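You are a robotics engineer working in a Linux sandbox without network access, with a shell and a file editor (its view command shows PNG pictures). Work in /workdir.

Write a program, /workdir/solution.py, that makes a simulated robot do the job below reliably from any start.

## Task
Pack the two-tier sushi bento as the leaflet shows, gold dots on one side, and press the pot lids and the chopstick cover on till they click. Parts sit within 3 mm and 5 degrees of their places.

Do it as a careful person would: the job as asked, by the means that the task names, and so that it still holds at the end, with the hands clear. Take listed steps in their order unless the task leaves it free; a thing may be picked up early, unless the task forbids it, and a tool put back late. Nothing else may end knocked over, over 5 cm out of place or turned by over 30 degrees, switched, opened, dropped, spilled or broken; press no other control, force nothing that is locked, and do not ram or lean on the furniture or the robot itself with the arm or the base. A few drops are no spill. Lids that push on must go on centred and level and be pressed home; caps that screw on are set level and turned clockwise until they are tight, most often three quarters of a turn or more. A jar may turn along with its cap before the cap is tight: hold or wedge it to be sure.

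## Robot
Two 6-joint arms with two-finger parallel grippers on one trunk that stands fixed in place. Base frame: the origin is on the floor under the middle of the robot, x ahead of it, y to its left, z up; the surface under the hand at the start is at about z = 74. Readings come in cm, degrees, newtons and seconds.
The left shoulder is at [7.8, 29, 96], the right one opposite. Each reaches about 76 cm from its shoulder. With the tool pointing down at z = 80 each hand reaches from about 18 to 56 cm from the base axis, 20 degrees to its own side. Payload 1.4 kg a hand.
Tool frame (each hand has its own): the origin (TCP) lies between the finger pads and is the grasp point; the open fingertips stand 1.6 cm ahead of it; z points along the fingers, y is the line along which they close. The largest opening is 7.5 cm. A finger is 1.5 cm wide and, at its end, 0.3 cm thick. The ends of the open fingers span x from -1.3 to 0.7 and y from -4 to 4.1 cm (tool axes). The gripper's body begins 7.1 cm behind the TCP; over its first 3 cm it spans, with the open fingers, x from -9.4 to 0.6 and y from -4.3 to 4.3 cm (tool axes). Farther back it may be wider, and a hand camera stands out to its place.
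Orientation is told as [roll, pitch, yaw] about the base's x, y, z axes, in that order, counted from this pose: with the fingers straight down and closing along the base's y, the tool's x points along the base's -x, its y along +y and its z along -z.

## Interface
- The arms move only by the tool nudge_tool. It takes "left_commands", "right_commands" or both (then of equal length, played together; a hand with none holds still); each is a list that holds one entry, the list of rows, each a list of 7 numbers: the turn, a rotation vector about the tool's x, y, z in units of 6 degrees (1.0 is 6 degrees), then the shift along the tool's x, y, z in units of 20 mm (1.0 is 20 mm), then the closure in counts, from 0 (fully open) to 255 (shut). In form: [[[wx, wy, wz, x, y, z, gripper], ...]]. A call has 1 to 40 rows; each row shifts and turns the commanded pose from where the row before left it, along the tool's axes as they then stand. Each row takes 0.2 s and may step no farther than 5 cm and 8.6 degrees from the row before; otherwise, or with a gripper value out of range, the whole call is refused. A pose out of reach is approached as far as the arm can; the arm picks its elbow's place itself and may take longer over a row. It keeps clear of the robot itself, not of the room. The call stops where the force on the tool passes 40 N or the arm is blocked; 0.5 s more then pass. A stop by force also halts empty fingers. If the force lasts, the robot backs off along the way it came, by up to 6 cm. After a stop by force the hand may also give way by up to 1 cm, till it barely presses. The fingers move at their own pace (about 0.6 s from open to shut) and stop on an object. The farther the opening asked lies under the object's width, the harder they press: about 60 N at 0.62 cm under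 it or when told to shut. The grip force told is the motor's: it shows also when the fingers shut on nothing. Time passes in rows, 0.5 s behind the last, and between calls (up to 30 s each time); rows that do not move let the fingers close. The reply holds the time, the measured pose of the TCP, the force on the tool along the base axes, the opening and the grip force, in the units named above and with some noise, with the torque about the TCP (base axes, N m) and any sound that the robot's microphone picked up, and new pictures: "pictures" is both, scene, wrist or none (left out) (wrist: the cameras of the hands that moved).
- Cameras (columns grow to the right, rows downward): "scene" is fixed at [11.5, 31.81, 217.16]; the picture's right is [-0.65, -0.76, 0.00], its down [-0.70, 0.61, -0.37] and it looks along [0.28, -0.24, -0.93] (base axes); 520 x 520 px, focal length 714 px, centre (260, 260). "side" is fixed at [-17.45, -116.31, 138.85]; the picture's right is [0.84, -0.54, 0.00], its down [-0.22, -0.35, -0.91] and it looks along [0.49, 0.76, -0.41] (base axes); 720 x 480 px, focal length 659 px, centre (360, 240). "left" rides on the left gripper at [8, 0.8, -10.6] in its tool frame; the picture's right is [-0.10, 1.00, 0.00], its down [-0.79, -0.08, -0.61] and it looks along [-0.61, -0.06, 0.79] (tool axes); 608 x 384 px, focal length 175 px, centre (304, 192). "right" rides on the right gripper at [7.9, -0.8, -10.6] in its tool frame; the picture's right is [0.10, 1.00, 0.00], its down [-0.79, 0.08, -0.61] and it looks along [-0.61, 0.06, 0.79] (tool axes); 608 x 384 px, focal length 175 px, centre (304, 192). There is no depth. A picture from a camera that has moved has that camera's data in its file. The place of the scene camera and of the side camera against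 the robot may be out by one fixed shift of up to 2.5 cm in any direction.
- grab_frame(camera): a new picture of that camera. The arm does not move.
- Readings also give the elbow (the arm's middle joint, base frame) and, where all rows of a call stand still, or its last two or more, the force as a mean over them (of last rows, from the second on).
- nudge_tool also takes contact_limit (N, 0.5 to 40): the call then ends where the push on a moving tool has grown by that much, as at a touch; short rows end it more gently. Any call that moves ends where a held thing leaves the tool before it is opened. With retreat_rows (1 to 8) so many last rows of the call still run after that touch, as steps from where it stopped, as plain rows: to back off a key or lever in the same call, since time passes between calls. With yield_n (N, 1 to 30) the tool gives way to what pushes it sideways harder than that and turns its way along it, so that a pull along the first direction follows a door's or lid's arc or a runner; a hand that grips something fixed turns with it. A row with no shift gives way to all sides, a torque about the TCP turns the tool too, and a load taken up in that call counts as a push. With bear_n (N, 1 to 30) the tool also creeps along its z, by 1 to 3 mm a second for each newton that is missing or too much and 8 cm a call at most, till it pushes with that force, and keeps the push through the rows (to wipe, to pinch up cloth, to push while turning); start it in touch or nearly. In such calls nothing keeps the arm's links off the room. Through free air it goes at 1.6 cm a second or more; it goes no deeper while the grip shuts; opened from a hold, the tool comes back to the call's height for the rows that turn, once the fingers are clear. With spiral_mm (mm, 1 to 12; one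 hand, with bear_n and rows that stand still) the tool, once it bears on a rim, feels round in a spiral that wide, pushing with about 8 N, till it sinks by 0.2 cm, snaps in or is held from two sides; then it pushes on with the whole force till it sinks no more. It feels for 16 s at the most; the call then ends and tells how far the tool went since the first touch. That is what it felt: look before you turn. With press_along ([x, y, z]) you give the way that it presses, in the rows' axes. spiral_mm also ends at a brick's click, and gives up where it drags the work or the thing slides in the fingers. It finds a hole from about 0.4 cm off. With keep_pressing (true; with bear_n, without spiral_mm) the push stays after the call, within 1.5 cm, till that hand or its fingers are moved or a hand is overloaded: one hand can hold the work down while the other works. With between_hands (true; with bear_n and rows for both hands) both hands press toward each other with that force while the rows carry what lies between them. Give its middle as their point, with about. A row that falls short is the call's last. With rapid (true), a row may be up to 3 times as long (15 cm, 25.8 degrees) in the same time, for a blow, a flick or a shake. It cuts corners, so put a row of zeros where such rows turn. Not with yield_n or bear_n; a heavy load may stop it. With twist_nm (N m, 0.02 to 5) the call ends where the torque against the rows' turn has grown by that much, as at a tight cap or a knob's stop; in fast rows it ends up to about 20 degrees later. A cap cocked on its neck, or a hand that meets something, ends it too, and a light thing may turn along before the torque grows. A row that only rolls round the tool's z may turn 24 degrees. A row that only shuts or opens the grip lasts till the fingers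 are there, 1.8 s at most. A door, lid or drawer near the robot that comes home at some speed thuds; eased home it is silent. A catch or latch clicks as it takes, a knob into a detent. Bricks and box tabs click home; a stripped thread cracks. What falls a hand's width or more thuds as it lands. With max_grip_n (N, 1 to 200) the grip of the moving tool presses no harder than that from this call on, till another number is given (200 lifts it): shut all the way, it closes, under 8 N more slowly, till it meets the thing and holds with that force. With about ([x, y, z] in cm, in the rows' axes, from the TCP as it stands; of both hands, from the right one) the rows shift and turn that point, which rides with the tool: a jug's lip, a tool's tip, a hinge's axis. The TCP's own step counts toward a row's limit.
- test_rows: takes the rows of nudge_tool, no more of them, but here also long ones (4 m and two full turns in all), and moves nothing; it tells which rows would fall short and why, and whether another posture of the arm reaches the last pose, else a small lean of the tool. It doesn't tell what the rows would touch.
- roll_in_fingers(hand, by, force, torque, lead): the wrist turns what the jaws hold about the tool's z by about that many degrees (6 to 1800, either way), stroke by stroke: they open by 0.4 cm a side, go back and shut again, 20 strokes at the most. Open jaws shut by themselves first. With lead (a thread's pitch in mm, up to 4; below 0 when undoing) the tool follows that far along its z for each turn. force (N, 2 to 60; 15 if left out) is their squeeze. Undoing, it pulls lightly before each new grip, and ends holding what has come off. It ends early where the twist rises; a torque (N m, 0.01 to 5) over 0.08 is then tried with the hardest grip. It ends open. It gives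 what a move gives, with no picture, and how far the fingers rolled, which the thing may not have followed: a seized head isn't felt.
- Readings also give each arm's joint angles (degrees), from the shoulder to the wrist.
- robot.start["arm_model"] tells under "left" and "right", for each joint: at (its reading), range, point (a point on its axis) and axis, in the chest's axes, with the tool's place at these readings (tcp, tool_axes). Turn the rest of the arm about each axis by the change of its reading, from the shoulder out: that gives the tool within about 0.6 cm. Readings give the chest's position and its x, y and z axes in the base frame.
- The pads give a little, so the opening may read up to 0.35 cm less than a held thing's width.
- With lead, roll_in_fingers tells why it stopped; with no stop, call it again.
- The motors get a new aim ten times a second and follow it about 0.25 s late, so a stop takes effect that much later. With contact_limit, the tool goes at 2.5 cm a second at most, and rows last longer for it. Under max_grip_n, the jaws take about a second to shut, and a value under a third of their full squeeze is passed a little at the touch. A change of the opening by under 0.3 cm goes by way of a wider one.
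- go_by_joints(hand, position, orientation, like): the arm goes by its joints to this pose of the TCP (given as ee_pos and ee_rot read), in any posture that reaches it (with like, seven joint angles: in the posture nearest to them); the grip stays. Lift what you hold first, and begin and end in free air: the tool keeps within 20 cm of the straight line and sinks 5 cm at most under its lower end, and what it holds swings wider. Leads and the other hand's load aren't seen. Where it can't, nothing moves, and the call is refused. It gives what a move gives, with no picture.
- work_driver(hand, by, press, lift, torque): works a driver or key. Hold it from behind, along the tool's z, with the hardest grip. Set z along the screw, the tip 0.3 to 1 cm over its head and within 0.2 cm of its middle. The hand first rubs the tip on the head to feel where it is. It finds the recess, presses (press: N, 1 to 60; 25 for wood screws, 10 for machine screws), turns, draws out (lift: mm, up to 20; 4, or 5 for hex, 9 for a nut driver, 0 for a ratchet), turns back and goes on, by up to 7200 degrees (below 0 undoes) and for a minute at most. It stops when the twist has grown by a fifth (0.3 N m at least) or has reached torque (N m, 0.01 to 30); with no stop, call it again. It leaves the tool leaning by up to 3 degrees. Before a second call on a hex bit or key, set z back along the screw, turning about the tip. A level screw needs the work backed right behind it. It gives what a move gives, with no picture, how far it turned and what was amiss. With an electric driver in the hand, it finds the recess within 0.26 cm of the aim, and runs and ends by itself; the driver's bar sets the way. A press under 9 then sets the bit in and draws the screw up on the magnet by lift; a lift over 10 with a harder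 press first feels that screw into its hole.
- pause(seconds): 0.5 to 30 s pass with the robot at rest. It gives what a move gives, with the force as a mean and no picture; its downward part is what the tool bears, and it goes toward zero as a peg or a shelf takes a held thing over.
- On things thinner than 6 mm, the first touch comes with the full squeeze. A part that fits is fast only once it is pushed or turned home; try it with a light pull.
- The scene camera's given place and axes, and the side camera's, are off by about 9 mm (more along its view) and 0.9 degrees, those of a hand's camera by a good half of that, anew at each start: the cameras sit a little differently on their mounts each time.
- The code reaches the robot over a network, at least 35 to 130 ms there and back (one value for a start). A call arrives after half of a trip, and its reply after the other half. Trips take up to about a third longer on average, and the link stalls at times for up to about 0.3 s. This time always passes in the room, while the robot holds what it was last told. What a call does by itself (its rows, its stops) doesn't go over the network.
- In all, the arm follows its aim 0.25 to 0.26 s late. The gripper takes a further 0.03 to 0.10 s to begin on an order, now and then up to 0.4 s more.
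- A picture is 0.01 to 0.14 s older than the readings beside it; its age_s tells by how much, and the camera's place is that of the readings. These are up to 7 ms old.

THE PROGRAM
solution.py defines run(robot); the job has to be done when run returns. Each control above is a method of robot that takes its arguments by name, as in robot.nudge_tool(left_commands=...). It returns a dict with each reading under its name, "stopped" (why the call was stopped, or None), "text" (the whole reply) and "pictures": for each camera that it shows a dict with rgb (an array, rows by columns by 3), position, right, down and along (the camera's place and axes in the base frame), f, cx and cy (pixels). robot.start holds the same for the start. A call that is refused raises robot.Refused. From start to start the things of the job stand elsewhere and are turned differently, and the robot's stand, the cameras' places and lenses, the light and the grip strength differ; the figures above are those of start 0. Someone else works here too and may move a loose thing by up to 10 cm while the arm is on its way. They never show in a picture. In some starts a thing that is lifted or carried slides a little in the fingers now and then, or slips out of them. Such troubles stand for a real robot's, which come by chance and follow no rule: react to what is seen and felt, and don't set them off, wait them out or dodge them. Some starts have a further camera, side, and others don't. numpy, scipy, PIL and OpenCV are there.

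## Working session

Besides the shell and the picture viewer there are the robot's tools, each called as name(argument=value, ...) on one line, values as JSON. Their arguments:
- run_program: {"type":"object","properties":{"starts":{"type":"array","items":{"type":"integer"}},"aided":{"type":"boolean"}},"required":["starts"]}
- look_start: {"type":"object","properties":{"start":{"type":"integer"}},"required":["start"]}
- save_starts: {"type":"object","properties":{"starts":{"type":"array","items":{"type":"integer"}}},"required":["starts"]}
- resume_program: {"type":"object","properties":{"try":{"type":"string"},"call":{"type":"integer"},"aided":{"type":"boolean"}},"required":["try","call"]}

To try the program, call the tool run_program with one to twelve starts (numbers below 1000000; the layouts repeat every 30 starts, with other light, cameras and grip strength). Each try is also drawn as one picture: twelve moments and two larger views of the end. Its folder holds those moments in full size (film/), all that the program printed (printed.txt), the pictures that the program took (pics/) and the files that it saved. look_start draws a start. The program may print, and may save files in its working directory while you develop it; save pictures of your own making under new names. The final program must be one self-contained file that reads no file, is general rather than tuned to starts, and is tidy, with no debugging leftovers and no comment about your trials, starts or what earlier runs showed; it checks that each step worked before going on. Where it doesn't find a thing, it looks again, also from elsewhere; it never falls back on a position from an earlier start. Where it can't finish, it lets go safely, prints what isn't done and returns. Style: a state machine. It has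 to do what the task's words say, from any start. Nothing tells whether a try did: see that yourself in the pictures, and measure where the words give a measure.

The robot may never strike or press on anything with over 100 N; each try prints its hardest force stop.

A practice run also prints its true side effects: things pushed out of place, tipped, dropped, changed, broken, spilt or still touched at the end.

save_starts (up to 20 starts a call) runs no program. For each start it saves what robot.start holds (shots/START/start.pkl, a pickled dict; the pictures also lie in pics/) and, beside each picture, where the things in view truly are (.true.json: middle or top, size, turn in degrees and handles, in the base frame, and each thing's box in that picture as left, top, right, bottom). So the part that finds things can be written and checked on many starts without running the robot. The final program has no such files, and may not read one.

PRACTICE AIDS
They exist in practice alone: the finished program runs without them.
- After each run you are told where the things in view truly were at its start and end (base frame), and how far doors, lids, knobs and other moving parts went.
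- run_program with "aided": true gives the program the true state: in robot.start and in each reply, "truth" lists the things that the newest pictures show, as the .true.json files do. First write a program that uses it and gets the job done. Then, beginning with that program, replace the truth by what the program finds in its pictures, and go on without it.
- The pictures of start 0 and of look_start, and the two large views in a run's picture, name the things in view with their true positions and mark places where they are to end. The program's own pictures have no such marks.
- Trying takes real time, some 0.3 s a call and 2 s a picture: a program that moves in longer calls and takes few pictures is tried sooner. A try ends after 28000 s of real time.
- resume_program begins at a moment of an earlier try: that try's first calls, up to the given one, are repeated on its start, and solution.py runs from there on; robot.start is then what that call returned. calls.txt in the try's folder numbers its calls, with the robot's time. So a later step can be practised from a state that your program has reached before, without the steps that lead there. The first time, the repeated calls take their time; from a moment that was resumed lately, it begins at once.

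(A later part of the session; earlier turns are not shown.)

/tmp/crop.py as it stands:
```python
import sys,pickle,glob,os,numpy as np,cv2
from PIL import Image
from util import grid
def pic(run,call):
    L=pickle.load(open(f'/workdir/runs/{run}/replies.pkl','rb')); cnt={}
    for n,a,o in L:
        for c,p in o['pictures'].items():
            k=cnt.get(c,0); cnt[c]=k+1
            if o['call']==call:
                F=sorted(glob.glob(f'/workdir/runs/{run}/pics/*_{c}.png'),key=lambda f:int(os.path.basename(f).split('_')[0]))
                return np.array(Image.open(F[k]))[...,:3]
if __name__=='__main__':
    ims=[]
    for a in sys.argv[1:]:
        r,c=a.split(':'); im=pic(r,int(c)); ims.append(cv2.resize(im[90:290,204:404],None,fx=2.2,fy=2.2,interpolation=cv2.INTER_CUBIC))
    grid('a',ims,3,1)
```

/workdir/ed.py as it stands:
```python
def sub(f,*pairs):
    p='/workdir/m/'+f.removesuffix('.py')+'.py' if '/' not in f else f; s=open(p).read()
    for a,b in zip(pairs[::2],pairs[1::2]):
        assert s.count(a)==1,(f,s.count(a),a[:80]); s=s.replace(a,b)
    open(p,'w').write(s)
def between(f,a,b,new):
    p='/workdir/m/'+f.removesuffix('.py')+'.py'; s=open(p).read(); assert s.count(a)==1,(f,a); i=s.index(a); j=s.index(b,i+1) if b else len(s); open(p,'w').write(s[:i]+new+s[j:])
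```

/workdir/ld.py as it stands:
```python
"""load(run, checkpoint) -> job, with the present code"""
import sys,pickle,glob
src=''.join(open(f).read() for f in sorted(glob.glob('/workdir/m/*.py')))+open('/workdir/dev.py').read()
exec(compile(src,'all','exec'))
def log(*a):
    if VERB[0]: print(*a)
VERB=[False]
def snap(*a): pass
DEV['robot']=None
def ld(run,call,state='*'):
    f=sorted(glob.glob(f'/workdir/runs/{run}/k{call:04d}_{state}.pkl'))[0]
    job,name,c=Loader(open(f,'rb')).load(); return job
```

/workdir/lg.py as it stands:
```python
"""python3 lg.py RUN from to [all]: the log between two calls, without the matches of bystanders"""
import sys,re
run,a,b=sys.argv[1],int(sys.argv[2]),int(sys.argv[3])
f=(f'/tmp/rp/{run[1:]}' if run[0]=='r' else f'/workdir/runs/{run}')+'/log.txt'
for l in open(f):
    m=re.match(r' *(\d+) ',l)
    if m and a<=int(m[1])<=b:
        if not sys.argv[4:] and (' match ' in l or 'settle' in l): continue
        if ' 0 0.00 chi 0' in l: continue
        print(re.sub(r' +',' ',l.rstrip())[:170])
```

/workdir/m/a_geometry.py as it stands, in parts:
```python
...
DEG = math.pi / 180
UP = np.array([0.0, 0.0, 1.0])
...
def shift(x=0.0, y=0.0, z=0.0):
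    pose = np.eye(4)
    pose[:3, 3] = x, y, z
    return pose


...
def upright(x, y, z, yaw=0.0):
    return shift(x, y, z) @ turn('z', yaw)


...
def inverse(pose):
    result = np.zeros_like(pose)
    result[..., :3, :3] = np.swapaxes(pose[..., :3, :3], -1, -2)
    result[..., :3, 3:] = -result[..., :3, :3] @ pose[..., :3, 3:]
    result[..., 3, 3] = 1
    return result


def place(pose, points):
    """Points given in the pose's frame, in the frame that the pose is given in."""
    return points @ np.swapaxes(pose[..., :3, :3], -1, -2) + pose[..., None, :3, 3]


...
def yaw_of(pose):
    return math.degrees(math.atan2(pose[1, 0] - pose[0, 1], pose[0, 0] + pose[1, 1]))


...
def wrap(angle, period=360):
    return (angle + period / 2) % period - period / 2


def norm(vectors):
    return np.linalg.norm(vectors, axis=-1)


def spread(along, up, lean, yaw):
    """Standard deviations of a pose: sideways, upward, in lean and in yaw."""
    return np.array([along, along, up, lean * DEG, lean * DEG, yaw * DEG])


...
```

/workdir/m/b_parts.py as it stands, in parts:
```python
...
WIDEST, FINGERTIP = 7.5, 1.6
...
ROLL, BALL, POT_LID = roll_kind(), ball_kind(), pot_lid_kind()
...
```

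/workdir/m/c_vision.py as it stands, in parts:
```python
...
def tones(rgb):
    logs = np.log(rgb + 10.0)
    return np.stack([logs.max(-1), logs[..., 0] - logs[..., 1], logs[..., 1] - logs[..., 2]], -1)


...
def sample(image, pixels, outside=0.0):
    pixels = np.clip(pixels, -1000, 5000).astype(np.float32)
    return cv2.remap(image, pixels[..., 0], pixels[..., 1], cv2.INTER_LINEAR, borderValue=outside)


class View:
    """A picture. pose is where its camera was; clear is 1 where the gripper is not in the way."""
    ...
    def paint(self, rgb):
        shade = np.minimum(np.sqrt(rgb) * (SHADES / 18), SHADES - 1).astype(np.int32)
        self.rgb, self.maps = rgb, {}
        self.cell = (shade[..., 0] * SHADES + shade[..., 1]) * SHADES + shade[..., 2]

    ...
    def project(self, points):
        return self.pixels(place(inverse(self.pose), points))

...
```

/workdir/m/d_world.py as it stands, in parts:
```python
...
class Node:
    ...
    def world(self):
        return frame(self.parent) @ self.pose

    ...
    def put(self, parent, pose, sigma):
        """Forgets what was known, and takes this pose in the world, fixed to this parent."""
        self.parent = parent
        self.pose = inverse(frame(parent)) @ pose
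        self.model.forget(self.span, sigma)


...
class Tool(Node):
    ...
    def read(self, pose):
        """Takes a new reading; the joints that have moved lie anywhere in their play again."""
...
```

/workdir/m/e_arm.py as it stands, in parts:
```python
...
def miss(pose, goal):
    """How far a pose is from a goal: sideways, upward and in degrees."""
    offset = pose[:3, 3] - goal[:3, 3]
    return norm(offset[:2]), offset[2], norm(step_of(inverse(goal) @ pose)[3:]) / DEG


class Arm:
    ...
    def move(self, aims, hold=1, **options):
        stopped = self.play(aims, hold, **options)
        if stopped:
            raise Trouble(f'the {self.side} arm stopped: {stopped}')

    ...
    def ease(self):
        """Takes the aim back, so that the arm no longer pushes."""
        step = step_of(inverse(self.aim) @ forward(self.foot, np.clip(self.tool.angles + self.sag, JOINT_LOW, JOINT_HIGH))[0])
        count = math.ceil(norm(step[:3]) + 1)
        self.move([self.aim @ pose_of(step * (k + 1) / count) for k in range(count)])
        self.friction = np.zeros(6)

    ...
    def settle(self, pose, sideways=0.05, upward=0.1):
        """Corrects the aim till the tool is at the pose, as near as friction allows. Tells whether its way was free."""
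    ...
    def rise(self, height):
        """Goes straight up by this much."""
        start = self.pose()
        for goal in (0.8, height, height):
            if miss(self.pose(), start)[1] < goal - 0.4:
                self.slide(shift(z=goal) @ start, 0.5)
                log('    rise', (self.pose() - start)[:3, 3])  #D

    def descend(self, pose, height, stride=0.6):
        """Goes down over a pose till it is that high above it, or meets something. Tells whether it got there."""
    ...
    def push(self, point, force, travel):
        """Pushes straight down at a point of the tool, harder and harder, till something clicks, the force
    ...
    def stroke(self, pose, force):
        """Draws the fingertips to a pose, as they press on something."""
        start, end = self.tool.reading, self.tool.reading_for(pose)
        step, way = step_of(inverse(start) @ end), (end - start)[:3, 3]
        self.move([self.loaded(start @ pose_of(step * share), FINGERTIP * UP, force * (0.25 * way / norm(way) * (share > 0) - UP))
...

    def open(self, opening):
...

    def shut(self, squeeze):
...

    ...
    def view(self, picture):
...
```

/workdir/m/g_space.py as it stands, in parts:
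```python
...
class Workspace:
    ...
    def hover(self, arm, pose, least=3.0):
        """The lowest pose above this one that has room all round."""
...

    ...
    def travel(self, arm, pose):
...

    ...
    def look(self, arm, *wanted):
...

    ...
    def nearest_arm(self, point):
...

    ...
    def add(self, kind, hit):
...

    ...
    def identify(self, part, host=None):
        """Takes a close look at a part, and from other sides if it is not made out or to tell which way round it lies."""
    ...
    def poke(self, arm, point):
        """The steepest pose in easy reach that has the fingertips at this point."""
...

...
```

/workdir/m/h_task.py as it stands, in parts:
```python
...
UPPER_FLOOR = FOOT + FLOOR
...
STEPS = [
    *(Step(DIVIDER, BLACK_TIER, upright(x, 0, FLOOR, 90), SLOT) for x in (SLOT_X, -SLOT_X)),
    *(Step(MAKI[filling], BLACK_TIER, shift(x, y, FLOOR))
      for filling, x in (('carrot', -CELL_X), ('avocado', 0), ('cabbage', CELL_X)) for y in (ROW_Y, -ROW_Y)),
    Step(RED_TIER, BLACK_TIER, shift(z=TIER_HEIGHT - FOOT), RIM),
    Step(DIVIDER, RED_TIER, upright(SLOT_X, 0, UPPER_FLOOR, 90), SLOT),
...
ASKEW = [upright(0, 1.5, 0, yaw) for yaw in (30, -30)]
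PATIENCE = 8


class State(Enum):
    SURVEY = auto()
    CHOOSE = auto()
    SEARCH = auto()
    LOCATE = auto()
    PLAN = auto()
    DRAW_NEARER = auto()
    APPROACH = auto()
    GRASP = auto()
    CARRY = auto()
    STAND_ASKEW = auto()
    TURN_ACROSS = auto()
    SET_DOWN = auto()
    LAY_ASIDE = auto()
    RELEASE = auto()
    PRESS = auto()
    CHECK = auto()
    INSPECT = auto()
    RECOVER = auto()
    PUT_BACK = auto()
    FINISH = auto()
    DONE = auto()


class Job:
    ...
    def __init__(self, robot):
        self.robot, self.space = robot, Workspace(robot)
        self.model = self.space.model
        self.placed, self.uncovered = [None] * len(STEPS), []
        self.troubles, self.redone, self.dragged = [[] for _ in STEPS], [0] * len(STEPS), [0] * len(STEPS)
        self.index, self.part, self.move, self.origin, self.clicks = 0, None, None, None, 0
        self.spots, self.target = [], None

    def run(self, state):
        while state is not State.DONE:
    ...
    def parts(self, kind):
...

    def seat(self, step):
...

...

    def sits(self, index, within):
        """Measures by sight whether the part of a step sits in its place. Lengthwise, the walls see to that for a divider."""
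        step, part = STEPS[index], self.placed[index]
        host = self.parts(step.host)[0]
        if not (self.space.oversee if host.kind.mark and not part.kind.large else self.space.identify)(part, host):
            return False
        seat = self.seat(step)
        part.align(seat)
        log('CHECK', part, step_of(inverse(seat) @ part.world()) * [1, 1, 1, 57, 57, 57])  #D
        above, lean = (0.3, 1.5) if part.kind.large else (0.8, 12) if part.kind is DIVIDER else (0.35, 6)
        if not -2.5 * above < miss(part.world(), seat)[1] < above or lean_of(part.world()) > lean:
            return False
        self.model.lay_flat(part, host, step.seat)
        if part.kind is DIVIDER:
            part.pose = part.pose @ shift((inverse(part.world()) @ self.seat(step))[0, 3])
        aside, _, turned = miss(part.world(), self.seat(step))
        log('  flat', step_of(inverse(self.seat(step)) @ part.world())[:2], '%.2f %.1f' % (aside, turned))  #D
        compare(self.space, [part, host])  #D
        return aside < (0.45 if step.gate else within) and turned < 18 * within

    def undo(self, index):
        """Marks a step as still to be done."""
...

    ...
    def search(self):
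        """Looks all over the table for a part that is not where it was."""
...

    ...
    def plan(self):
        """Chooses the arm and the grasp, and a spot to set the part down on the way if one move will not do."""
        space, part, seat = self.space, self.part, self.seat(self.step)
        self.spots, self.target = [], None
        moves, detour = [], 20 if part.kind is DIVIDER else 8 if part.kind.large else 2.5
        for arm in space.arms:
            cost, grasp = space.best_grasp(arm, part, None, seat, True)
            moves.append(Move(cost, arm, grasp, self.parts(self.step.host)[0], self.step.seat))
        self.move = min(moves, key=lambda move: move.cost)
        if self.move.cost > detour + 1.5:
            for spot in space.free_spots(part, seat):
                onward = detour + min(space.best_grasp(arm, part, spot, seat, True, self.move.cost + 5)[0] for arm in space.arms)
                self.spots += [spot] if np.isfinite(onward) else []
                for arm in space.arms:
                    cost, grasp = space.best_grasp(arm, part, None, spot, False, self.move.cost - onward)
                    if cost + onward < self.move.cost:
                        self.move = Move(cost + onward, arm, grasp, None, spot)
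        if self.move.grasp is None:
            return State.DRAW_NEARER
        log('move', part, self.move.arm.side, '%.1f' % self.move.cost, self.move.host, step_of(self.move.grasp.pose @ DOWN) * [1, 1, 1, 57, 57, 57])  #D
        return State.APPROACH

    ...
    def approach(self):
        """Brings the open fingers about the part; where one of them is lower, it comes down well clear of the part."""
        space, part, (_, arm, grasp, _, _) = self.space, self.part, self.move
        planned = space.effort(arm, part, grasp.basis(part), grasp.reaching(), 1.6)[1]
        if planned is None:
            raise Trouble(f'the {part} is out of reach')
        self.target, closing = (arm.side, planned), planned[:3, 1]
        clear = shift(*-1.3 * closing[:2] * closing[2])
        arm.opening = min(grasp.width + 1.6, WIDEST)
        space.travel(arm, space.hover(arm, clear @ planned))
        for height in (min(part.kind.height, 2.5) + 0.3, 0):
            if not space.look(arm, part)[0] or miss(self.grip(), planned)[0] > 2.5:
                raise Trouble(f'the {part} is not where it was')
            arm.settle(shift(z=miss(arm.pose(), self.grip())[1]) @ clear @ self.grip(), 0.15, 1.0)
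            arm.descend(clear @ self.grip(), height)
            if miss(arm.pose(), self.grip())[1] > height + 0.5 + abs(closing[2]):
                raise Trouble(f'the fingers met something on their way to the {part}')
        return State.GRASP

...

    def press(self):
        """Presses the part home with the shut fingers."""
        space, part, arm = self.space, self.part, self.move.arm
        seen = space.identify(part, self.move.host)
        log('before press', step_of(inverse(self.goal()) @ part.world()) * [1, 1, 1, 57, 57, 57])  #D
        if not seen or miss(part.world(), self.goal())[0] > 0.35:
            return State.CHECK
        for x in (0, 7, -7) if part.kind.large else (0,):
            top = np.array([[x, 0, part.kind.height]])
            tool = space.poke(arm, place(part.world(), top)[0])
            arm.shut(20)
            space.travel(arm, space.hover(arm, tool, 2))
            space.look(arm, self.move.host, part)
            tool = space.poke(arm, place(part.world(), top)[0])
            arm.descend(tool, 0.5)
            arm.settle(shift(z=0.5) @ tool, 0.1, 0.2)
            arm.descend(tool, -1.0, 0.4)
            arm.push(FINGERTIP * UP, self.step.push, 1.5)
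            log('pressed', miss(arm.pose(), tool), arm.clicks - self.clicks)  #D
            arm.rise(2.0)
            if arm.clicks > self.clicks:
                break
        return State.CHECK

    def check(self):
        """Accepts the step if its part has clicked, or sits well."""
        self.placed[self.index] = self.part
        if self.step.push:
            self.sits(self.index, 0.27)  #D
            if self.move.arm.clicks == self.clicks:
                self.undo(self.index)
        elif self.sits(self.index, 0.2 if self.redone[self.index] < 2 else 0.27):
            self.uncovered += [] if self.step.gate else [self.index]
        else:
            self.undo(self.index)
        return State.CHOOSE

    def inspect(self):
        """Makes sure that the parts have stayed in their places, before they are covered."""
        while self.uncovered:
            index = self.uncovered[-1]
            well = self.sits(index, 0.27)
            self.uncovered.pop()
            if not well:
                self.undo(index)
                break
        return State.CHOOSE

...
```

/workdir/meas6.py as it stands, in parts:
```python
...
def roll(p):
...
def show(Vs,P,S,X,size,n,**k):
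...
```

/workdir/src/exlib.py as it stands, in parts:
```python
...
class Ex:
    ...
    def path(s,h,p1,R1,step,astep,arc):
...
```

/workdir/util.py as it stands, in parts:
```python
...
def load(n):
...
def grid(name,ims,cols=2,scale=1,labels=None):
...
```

```bash
cd /workdir && python lg.py 034_start28 120 166 | grep -v "route\|swing\|snap\|STATE" | cut -c1-120 | head -36; python lg.py 034_start18 163 212 | grep  "STATE\|TRUTH\|width\|in hand" | cut -c1-120 | tail -12; grep "snap" runs/034_start28/log.txt | awk '$1>=126 && $1<=165 {printf "%s:%s ", $1, $3}'
```

```text
 121 TRUTH black tier [0.09 0.22 0. ] yaw -0.6 lean 0.0/0 rel [-0.11 -0.02 -0.14]
 121 TRUTH red tier [0.2 0.24 0.15] yaw -0.7 lean 0.2/0
 121 CHECK red tier [-0.02 0. 0.14 -0.16 -0.03 -0.13]
 121 flat [-0.05 0.01] 0.05 0.2
 121 TRUTH red tier [0.19 0.26 0.02] yaw -0.7 lean 0.2/0 rel [0.12 0.05 0.01]
 121 TRUTH black tier [0.07 0.21 0.01] yaw -0.6 lean 0.0/0
 124 TRUTH rice paper roll [ 0.4 -0.03 0.11] yaw -1.2 lean 1.8/24
 126 move rice paper roll left 9.4 None [ -0.31 0. 2.35 15.61 -15.61 -88.54]
 128 TRUTH rice paper roll [0.44 0.06 0.01] yaw -0.1 lean 3.1/24
 130 descend 3.64 aside 0.18 held 0.10 0.10 [0.4, 0.0, 0.8]
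 131 descend 2.86 aside 0.20 held 0.04 -0.02 [-4.2, 1.9, 0.5]
 132 TRUTH rice paper roll [ 0.46 0.06 -0. ] yaw -0.1 lean 4.2/24
 134 descend 2.10 aside 0.03 held 0.09 0.01 [-3.2, 0.9, 0.3]
 135 descend 1.51 aside 0.07 held 0.05 0.01 [-3.6, -0.1, -0.6]
 136 descend 0.84 aside 0.15 held 0.10 -0.03 [-0.2, 0.1, 1.3]
 137 descend 0.83 aside 0.09 held 0.03 0.40 [-3.2, -0.5, 1.4]
 138 descend 0.82 aside 0.08 held 0.08 0.80 [-1.4, -0.5, 4.6]
 139 TROUBLE the fingers met something on their way to the rice paper roll
 144 TRUTH rice paper roll [0.45 0.27 0.04] yaw -1.3 lean 1.8/24
 146 move rice paper roll left 9.3 None [ -0.31 -0. 2.35 -15.61 -15.61 88.54]
 148 TRUTH rice paper roll [0.48 0.34 0.1 ] yaw 0.1 lean 2.5/24
 155 descend 3.79 aside 0.07 held 0.10 -0.03 [-2.1, 0.2, 0.2]
 156 descend 3.22 aside 0.06 held 0.04 0.02 [-0.8, -0.3, 0.1]
 157 descend 2.84 aside 0.07 held 0.04 0.03 [-0.3, -0.5, 0.7]
 158 TRUTH rice paper roll [0.46 0.36 0.1 ] yaw 0.3 lean 2.8/24
 159 descend 2.07 aside 0.16 held 0.11 -0.14 [-1.3, -0.4, 0.6]
 160 descend 1.65 aside 0.07 held 0.07 0.13 [-0.3, 0.6, -0.1]
 161 descend 0.94 aside 0.01 held 0.07 0.06 [-0.3, -0.4, 0.3]
 162 descend 0.84 aside 0.08 held 0.05 0.35 [-1.3, 1.3, 2.6]
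 163 descend 0.83 aside 0.08 held 0.11 0.76 [-2.1, 1.4, 4.8]
 164 TROUBLE the fingers met something on their way to the rice paper roll
 165 TRUTH rice paper roll [ 0.42 -0.11 0.26] yaw 1.1 lean 1.6/0
 172 TRUTH rice paper roll [ 0.37 -0.09 0.26] yaw 1.3 lean 1.4/0
 181 STATE GRASP 20 rice paper roll real 239
 182 TRUTH rice paper roll [ 0.39 -0.1 0.25] yaw 1.0 lean 0.6/0
 188 width 2.99 3.3 11.3 [-0.16 0.19 -0.14 -0.23 -0.19 -0.16]
 191 TRUTH rice paper roll [0.33 0.09 0.52] yaw 2.9 lean 1.3/2
 191 in hand [0.5 0.12 0.18 0.42 0.05 0.3 ]
 191 STATE LAY_ASIDE 20 rice paper roll real 250
 206 STATE LOCATE 20 rice paper roll real 265
 208 TRUTH rice paper roll [ 0.31 0.09 -0.19] yaw 0.2 lean 1.2/0
 208 STATE PLAN 20 rice paper roll real 268
 210 STATE DRAW_NEARER 20 rice paper roll real 275
128:33 132:34 144:35 148:36 158:37 
```

```bash
cd /workdir && export OMP_NUM_THREADS=1 && cat > /tmp/t3.py <<'E'
from ld import *
from util import grid
ims=[]
X=pickle.load(open(f'/workdir/runs/034_start16/xv.pkl','rb'))
for tag,side,rgb,clear,pose,f,c,P,H,t,th in X:
    if tag in (1,2,3) and side!=99:
        u=place(inverse(pose),(P@shift(z=1.5))[None,:3,3])[0]; u=(u[:2]/u[2]*f+c).astype(int)
        im=np.clip(rgb.astype(np.float32)*1.2,0,255).astype(np.uint8); im=np.pad(im,((60,60),(60,60),(0,0)))[u[1]+10:u[1]+110,u[0]+30:u[0]+90]
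        ims.append(cv2.resize(im,None,fx=3.5,fy=3.5,interpolation=cv2.INTER_CUBIC))
grid('a',ims,5,1)
E
python /tmp/t3.py
```

```text
(no output)
```

View /workdir/v/a.png

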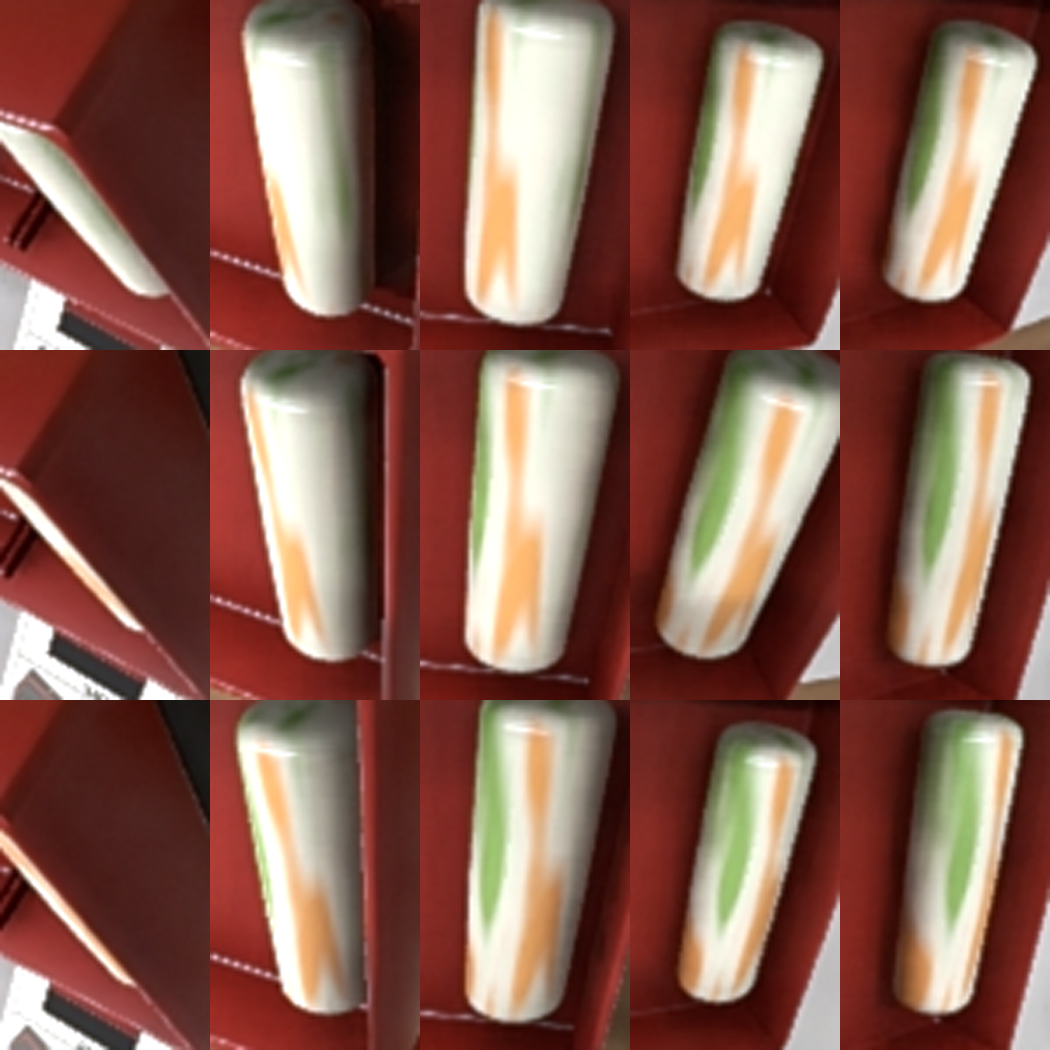

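```bash
cd /workdir && export OMP_NUM_THREADS=1 && cat > /tmp/t4.py <<'E'
from ld import *
sys.path.insert(0,'/tmp')
from crop import pic
import re
from util import grid
def streak(v,Q,show=None):
    angles,along=np.arange(-80,81,4.),np.arange(-3.6,3.7,.2)
    pts=place(Q,np.stack(np.broadcast_arrays(1.68*np.sin(angles*DEG)[:,None],along,1.5+1.48*np.cos(angles*DEG)[:,None]),-1))
    px=v.project(pts); t=tones(sample(v.rgb,px)); o=np.clip(np.minimum(t[...,1]-.12,t[...,2]-.3)*8,0,1)
    eye=place(inverse(Q),v.pose[None,:3,3])[0]; th=math.degrees(math.atan2(eye[0],eye[2]-1.5))
    prof=o.mean(1)*(np.abs(angles-th)<62); sm=np.convolve(prof,np.ones(7)/7,'same'); k=sm.argmax(); w=prof*(np.abs(angles-angles[k])<24)
    if show is not None: show.append(cv2.resize(np.clip(sample(v.rgb,px)*1.1,0,255).astype(np.uint8).transpose(1,0,2),None,fx=3,fy=3))
    return '%4.0f:%4.0f(%.2f)'%(th,(w*angles).sum()/max(w.sum(),1e-6),sm[k])
for s in (8,16,17,3):
    X=pickle.load(open(f'/workdir/runs/034_start{s}/xv.pkl','rb')); rows={}
    for tag,side,rgb,clear,pose,f,c,P,H,t,th in X:
        if side<0: continue
        v=View.__new__(View); v.paint(rgb.astype(np.float32)); v.clear=clear.astype(np.float32); v.pose,v.focal,v.centre=pose,f,c
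        L=inverse(H)@P@shift(z=1.5); Q=H@upright(L[0,3],L[1,3],UPPER_FLOOR,wrap(yaw_of(L),180))
        rows.setdefault((tag,t['tilt']),[]).append(streak(v,Q))
    print(s,' | '.join('%d: '%k[1]+r[0] for k,r in rows.items()))
ims=[]
for d in sorted(glob.glob('/workdir/runs/03[23]_start*')):
    run=os.path.basename(d); T=open(d+'/log.txt').read()
    m=re.search(r'(\d+) +TRUTH rice paper roll.*/(\d+)[^\n]*\n *(\d+) CHECK rice paper roll',T)
    if not m: continue
    call=int(m[3]); j=ld(run,call,'CHOOSE'); p=j.parts(ROLL)[0]; a=j.space.nearest_arm(p.parent.world()[:3,3]) 
    a=min(j.space.arms,key=lambda a:norm(a.pose()[:3,3]-p.world()[:3,3]))
    v=a.view(dict(rgb=pic(run,call),f=175,cx=304,cy=192))
    L=pickle.load(open(d+'/replies.pkl','rb')); P=[o['pictures'][a.side] for n,_,o in L if o['call']==call][0]; v=a.view(dict(P,rgb=pic(run,call)))
    print(run[2:].replace('_start',':'),m[2],streak(v,p.world(),ims),end=' ; ')
grid('a',ims,7,1)
E
python /tmp/t4.py
```

```text
8 0:    4: -10(0.33) | 24:    4:  11(0.30) | 0:    4: -10(0.33) | 24:    4: -27(0.28)
16 0:    3:   9(0.29) | 24:    3:  30(0.28) | 0:    3:   9(0.30) | 24:    3: -11(0.30)
17 24:    2:  30(0.18) | 24:    2:  30(0.22) | 0:    3:   6(0.26) | 24:    3: -13(0.30)
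3 24:    3: -29(0.22) | 0:    3:  -9(0.29) | 24:    3: -29(0.22) | 24:    3: -29(0.24)
2:10 0   18: -10(0.30) ; 2:14 0   18:   9(0.29) ; 2:20 0   19:   8(0.32) ; 2:22 0   20:   8(0.32) ; 2:23 0   21:   9(0.33) ; 2:26 0   19:  -8(0.29) ; 2:3 0   22:  -1(0.27) ; 2:5 0   19:  10(0.32) ; 2:7 0   20:  -7(0.27) ; 2:8 24   21: -24(0.20) ; 3:1 0   21:  -7(0.30) ; 3:13 0   23:  -7(0.29) ; 3:15 0   21:   9(0.30) ; 3:2 0   21:  -8(0.29) ; 3:21 0   21:  -7(0.25) ; 3:24 0   23:  10(0.27) ; 3:25 0   21:  10(0.32) ; 3:27 0   21:  -9(0.34) ; 3:28 24   23: -12(0.29) ; 
```

View /workdir/v/a.png

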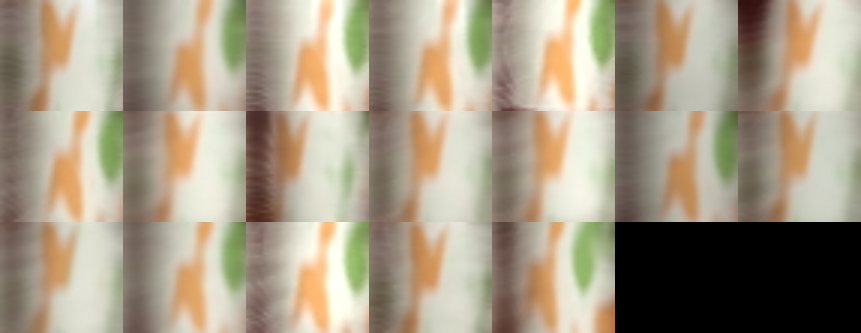

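```bash
cd /workdir && export OMP_NUM_THREADS=1 && python - <<'E'
from ed import sub
s=open('m/f_sight.py').read()
s+='''

def rolled(view, roll):
    """Which way along its x a roll has rolled off its underside, or 0: the broad half of its orange streak belongs on top."""
    angles, along = np.arange(-48, 49, 3), np.arange(-14.5, 15) / 5
    x, z = 1.68 * np.sin(angles * DEG)[:, None], 1.5 + 1.48 * np.cos(angles * DEG)[:, None]
    tone = tones(sample(view.rgb, view.project(place(roll.world(), np.stack(np.broadcast_arrays(x, along, z), -1)))))
    orange = np.clip(8 * np.minimum(tone[..., 1] - 0.12, tone[..., 2] - 0.3), 0, 1)
    streak = max(np.hsplit(orange, 2), key=np.sum).mean(1)
    log('  streak %.1f %.1f' % (streak.sum(), streak @ angles / (streak.sum() + 1e-6)))  #D
    return int(np.sign(streak @ angles)) if streak.sum() > 2 and abs(streak @ angles) > 12 * streak.sum() else 0
'''
open('m/f_sight.py','w').write(s)
sub('h_task',
"    CHECK = auto()\n", "    CHECK = auto()\n    ROLL_BACK = auto()\n",
"PATIENCE = 8\n", "ROLLING = 0.65  # how far the roll goes from one of its flats to the next\nPATIENCE = 8\n",
"        self.spots, self.target = [], None\n\n    def run", "        self.spots, self.target, self.rolled, self.strokes = [], None, 0, 0\n\n    def run",
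"        self.spots, self.target = [], None\n        moves,", "        self.spots, self.target, leeway = [], None, shift(ROLLING * max(self.rolled, 0))\n        moves,",
"self.parts(self.step.host)[0], self.step.seat))", "self.parts(self.step.host)[0], self.step.seat @ leeway))",
"height + 0.5 + abs(closing[2]):", "height + 0.5 + 1.5 * abs(closing[2]):",
'''        for x in (0, 7, -7) if part.kind.large else (0,):
            top = np.array([[x, 0, part.kind.height]])
            tool = space.poke(arm, place(part.world(), top)[0])
            arm.shut(20)
            space.travel(arm, space.hover(arm, tool, 2))
            space.look(arm, self.move.host, part)
            tool = space.poke(arm, place(part.world(), top)[0])
            arm.descend(tool, 0.5)
            arm.settle(shift(z=0.5) @ tool, 0.1, 0.2)
            arm.descend(tool, -1.0, 0.4)
            arm.push(FINGERTIP * UP, self.step.push, 1.5)
            log('pressed', miss(arm.pose(), tool), arm.clicks - self.clicks)  #D
''','''        for x in (0, 7, -7) if part.kind.large else (0,):
            self.touch(x)
            arm.push(FINGERTIP * UP, self.step.push, 1.5)
            log('pressed', arm.clicks - self.clicks)  #D
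''',
'''    def press(self):
''','''    def touch(self, x):
        """Sets the shut fingers on top of the part, so far along its x from its middle."""
        space, part, arm = self.space, self.part, self.move.arm
        top = shift(x, 0, part.kind.height)
        arm.shut(20)
        space.travel(arm, space.hover(arm, space.poke(arm, (part.world() @ top)[:3, 3]), 2))
        space.look(arm, self.move.host, part)
        tool = space.poke(arm, (part.world() @ top)[:3, 3])
        arm.descend(tool, 0.5)
        arm.settle(shift(z=0.5) @ tool, 0.1, 0.2)
        arm.descend(tool, -1.0, 0.4)

    def press(self):
''',
'''        space, part, arm = self.space, self.part, self.move.arm
        seen = space.identify(part, self.move.host)
''','''        part, arm = self.part, self.move.arm
        seen = self.space.identify(part, self.move.host)
''',
'''        """Accepts the step if its part has clicked, or sits well."""
        self.placed[self.index] = self.part
        if self.step.push:
            self.sits(self.index, 0.27)  #D
            if self.move.arm.clicks == self.clicks:
                self.undo(self.index)
        elif self.sits(self.index, 0.2 if self.redone[self.index] < 2 else 0.27):
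            self.uncovered += [] if self.step.gate else [self.index]
        else:
            self.undo(self.index)
        return State.CHOOSE
''','''        """Accepts the step if its part has clicked, or sits well. A roll that has to be rolled back
        toward the wall is first set down again with some leeway."""
        part, index = self.part, self.index
        if self.step.push:
            self.sits(index, part, 0.27)  #D
            well = self.move.arm.clicks > self.clicks
        else:
            well = self.sits(index, part, 0.2 if self.redone[index] < 2 else 0.27)
        self.rolled = rolled(self.space.recent[-1], part) if part.kind is ROLL and self.strokes < 3 else 0
        if self.rolled and self.rolled * (inverse(self.seat(self.step)) @ part.world())[0, 3] > (self.rolled - 0.5) * ROLLING:
            return State.ROLL_BACK
        if well and not self.rolled:
            self.placed[index] = part
            self.uncovered += [] if self.step.gate else [index]
        else:
            self.undo(index)
        return State.CHOOSE

    def roll_back(self):
        """Strokes across the top of a roll that has rolled over, so that it lies on its underside again."""
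        arm, way = self.move.arm, -self.rolled * ROLLING * self.part.world()[:3, 0]
        self.strokes += 1
        self.touch(self.rolled * ROLLING / 3)
        arm.stroke(shift(*2 * way) @ arm.pose(), 3)
        arm.ease()
        arm.rise(2.0)
        self.part.put(self.move.host, shift(*way) @ self.part.world(), spread(0.3, 0.05, 1, 2))
        return State.CHECK
''',
'''    def sits(self, index, within):
        """Measures by sight whether the part of a step sits in its place. Lengthwise, the walls see to that for a divider."""
        step, part = STEPS[index], self.placed[index]
''','''    def sits(self, index, part, within):
        """Measures by sight whether the part of a step sits in its place. Lengthwise, the walls see to that for a divider."""
        step = STEPS[index]
''',
"well = self.sits(index, 0.27)","well = self.sits(index, self.placed[index], 0.27)",
"        if self.rolled and self.rolled * (inverse(self.seat(self.step)) @ part.world())[0, 3] > (self.rolled - 0.5) * ROLLING:\n",
"        if self.rolled < 0 or (self.rolled and (inverse(self.seat(self.step)) @ part.world())[0, 3] > ROLLING / 2):\n")
E
python - <<'E'
import re
s=open('/tmp/t4.py').read()
s=s[:s.index('def streak')]+'''
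VERB[0]=False
import types
def streak(v,Q,show=None):
    global log
    out=[]; G=rolled.__globals__; G['log']=lambda *a: out.append(a[0][9:])
    r=rolled(v,types.SimpleNamespace(world=lambda:Q)); return '%d(%s)'%(r,out[0])
'''+s[s.index('for s in (8,16'):].replace("grid('a',ims,7,1)","")
open('/tmp/t4.py','w').write(s)
E
python /tmp/t4.py
```

```text
8 0: 0(7.1 -8.6) | 24: 1(6.5 12.7) | 0: 0(7.2 -8.4) | 24: -1(6.4 -26.5)
16 0: 0(6.2 7.4) | 24: 1(5.6 29.2) | 0: 0(6.3 7.2) | 24: -1(6.0 -13.0)
17 24: 1(3.7 29.4) | 24: 1(4.6 30.1) | 0: 0(4.1 8.0) | 24: -1(6.2 -13.8)
3 24: -1(4.7 -28.9) | 0: 0(6.2 -8.1) | 24: -1(4.9 -29.2) | 24: -1(5.1 -29.3)
2:10 0 0(6.3 -8.9) ; 2:14 0 0(6.0 8.0) ; 2:20 0 0(7.0 8.7) ; 2:22 0 0(6.9 8.4) ; 2:23 0 0(6.1 9.1) ; 2:26 0 0(6.2 -8.1) ; 2:3 0 0(5.7 -1.2) ; 2:5 0 0(6.6 8.4) ; 2:7 0 0(5.9 -7.3) ; 2:8 24 -1(4.1 -24.2) ; 3:1 0 0(6.7 -7.1) ; 3:13 0 0(6.4 -6.8) ; 3:15 0 0(6.2 9.1) ; 3:2 0 0(6.4 -7.7) ; 3:21 0 0(5.5 -7.0) ; 3:24 0 0(5.5 8.8) ; 3:25 0 0(6.4 8.6) ; 3:27 0 0(7.1 -7.9) ; 3:28 24 -1(5.4 -13.2) ; 
```

```bash
cd /workdir && export OMP_NUM_THREADS=1 && python - <<'E'
from ed import sub
sub('f_sight','''or 0: the broad half of its orange streak belongs on top."""''','''or 0. Its orange streak belongs on
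    top, a little to one side as seen from the streak's broad end."""''',
'''    streak = max(np.hsplit(orange, 2), key=np.sum).mean(1)
    log('  streak %.1f %.1f' % (streak.sum(), streak @ angles / (streak.sum() + 1e-6)))  #D
    return int(np.sign(streak @ angles)) if streak.sum() > 2 and abs(streak @ angles) > 12 * streak.sum() else 0
''','''    if orange.mean() < 0.05:
        return 0
    angle = np.average(angles, weights=orange.sum(1)) - 8 * np.sign(orange.sum(0) @ along)
    log('  streak %.2f %.1f %.2f' % (orange.mean(), angle, orange.sum(0) @ along / orange.sum()))  #D
    return int(np.sign(angle)) if abs(angle) > 11 else 0
''',"np.arange(-14.5, 15) / 5","np.arange(-15, 16) / 5")
E
python /tmp/t4.py
```

```text
Traceback (most recent call last):
  File "/tmp/t4.py", line 19, in <module>
    rows.setdefault((tag,t['tilt']),[]).append(streak(v,Q))
                                               ~~~~~~^^^^^
  File "/tmp/t4.py", line 12, in streak
    r=rolled(v,types.SimpleNamespace(world=lambda:Q)); return '%d(%s)'%(r,out[0])
                                                                          ~~~^^^
IndexError: list index out of range
```

```bash
cd /workdir && export OMP_NUM_THREADS=1 && sed -i "s/(r,out\[0\])/(r,out[0] if out else None)/" /tmp/t4.py && sed -i 's/if orange.mean() < 0.05:/if orange.mean() < 0.04:/' m/f_sight.py && python /tmp/t4.py; tail -16 m/f_sight.py
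```

```text
8 0: 0(0.12 -1.5 -1.06) | 24: 1(0.11 20.2 -1.10) | 0: 0(0.12 -1.3 -1.04) | 24: -1(0.10 -18.6 -1.22)
16 0: 0(0.11 -0.2 0.79) | 24: 1(0.10 21.4 0.82) | 0: 0(0.11 -0.4 0.81) | 24: -1(0.11 -20.4 0.75)
17 24: 1(0.06 21.4 0.94) | 24: 1(0.08 22.0 0.96) | 0: 0(0.09 -1.8 0.35) | 24: -1(0.11 -21.3 0.88)
3 24: -1(0.07 -20.9 -1.03) | 0: 0(0.10 -0.3 -1.13) | 24: -1(0.08 -21.2 -1.05) | 24: -1(0.08 -21.3 -1.12)
2:10 0 0(0.11 -1.4 -1.00) ; 2:14 0 0(0.10 0.2 0.95) ; 2:20 0 0(0.12 0.3 1.08) ; 2:22 0 0(0.12 0.2 1.07) ; 2:23 0 0(0.12 0.3 0.64) ; 2:26 0 0(0.11 -0.2 -1.00) ; 2:3 0 0(0.09 6.7 -1.11) ; 2:5 0 0(0.12 0.9 0.78) ; 2:7 0 0(0.09 0.7 -1.13) ; 2:8 24 -1(0.07 -16.2 -0.86) ; 3:1 0 0(0.11 0.7 -1.11) ; 3:13 0 0(0.10 1.2 -1.11) ; 3:15 0 0(0.11 1.0 0.97) ; 3:2 0 0(0.10 -0.0 -1.11) ; 3:21 0 0(0.09 0.8 -1.14) ; 3:24 0 0(0.10 1.1 0.74) ; 3:25 0 0(0.12 1.1 0.77) ; 3:27 0 0(0.13 -0.4 -0.95) ; 3:28 24 -1(0.10 -21.4 0.80) ;         model.absorb(part, camera, Fit(np.r_[shifts[best], np.zeros(5)], np.diag([25.0, 0, 0, 0, 0, 0]), 0, 0))
    return np.clip((costs[1].min() - costs[0].min()) * 3, -1, 1)


def rolled(view, roll):
    """Which way along its x a roll has rolled off its underside, or 0. Its orange streak belongs on
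    top, a little to one side as seen from the streak's broad end."""
    angles, along = np.arange(-48, 49, 3), np.arange(-15, 16) / 5
    x, z = 1.68 * np.sin(angles * DEG)[:, None], 1.5 + 1.48 * np.cos(angles * DEG)[:, None]
    tone = tones(sample(view.rgb, view.project(place(roll.world(), np.stack(np.broadcast_arrays(x, along, z), -1)))))
    orange = np.clip(8 * np.minimum(tone[..., 1] - 0.12, tone[..., 2] - 0.3), 0, 1)
    if orange.mean() < 0.04:
        return 0
    angle = np.average(angles, weights=orange.sum(1)) - 8 * np.sign(orange.sum(0) @ along)
    log('  streak %.2f %.1f %.2f' % (orange.mean(), angle, orange.sum(0) @ along / orange.sum()))  #D
    return int(np.sign(angle)) if abs(angle) > 11 else 0
```

```bash
cd /workdir && export OMP_NUM_THREADS=1 && cat > /tmp/t5.py <<'E'
import pickle,glob,os,numpy as np,cv2
from PIL import Image
from util import grid
ims=[]
for run in ('032_start19','033_start29'):
    L=pickle.load(open(f'/workdir/runs/{run}/replies.pkl','rb')); cnt={}; got=[]; F={c:sorted(glob.glob(f'/workdir/runs/{run}/pics/*_{c}.png'),key=lambda f:int(os.path.basename(f).split('_')[0])) for c in ('scene','left','right','side')}
    for n,a,o in L:
        t=o.get('truth'); t=t and (t['things'] if isinstance(t,dict) else t)
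        for c,p in o['pictures'].items():
            k=cnt.get(c,0); cnt[c]=k+1
            m=[x for x in t or [] if 'maki' in x['name'] and x['tilt']>60]
            if m:
                d=np.array(m[0]['centre'])-p['position']; z=d@p['along']; u=np.array([d@p['right'],d@p['down']])/z*p['f']+(p['cx'],p['cy'])
                if z>0 and 20<u[0]<2*p['cx']-20 and 20<u[1]<2*p['cy']-60: got.append((c=='scene',round(np.linalg.norm(d)),o['call'],c,k,u,m[0]))
    got.sort(key=lambda g:g[:3]); seen=set(); sel=[]
    for g in got:
        key=(g[3],tuple((g[5]//25).astype(int)))
        if key not in seen: seen.add(key); sel.append(g)
    sel=[g for g in sel if not g[0]][:4]+[g for g in sel if g[0]][:1]
    print(run,sel[0][6]['centre'],sel[0][6]['yaw'],[(g[1:4]) for g in sel])
    for g in (sel*5)[:5]:
        im=np.array(Image.open(F[g[3]][g[4]]))[...,:3]; u=g[5].astype(int); im=np.pad(im,((40,40),(40,40),(0,0)))[u[1]:u[1]+80,u[0]:u[0]+80]
        ims.append(cv2.resize(im,None,fx=3,fy=3,interpolation=cv2.INTER_CUBIC))
grid('a',ims,5,1)
E
python /tmp/t5.py; grep -n "TROUBLE\|REPLY" runs/032_start19/log.txt | head -4 | cut -c1-120; ls runs/032_start19/k*SEARCH* runs/032_start19/k*RECOVER* | head -20 | xargs -n1 basename | tr '\n' ' '
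```

```text
032_start19 [37.9, -12.2, 75.8] 14.0 [(18, 362, 'right'), (19, 281, 'right'), (19, 283, 'right'), (20, 357, 'right'), (148, 286, 'scene')]
033_start29 [76.2, -67.5, 75.8] -28.0 [(41, 466, 'right'), (45, 392, 'right'), (48, 464, 'right'), (58, 470, 'right')]
912: 277 REPLY stopped in row 11 (left hand): the held thing left the tool; the commanded pose is now the measured one [
913: 277 TROUBLE the left arm stopped: stopped in row 11 (left hand): the held thing left the tool; the commanded pose i
1276: 409 TROUBLE the carrot maki is not to be found
1345: 435 TROUBLE the carrot maki is not to be found
k0277_RECOVER.pkl k0383_SEARCH.pkl k0409_RECOVER.pkl k0411_SEARCH.pkl k0435_RECOVER.pkl k0437_SEARCH.pkl k0461_RECOVER.pkl k0463_SEARCH.pkl k0487_RECOVER.pkl k0489_SEARCH.pkl k0513_RECOVER.pkl k0515_SEARCH.pkl k0539_RECOVER.pkl k0541_SEARCH.pkl k0565_RECOVER.pkl k0567_SEARCH.pkl k0591_RECOVER.pkl k0593_SEARCH.pkl 
```

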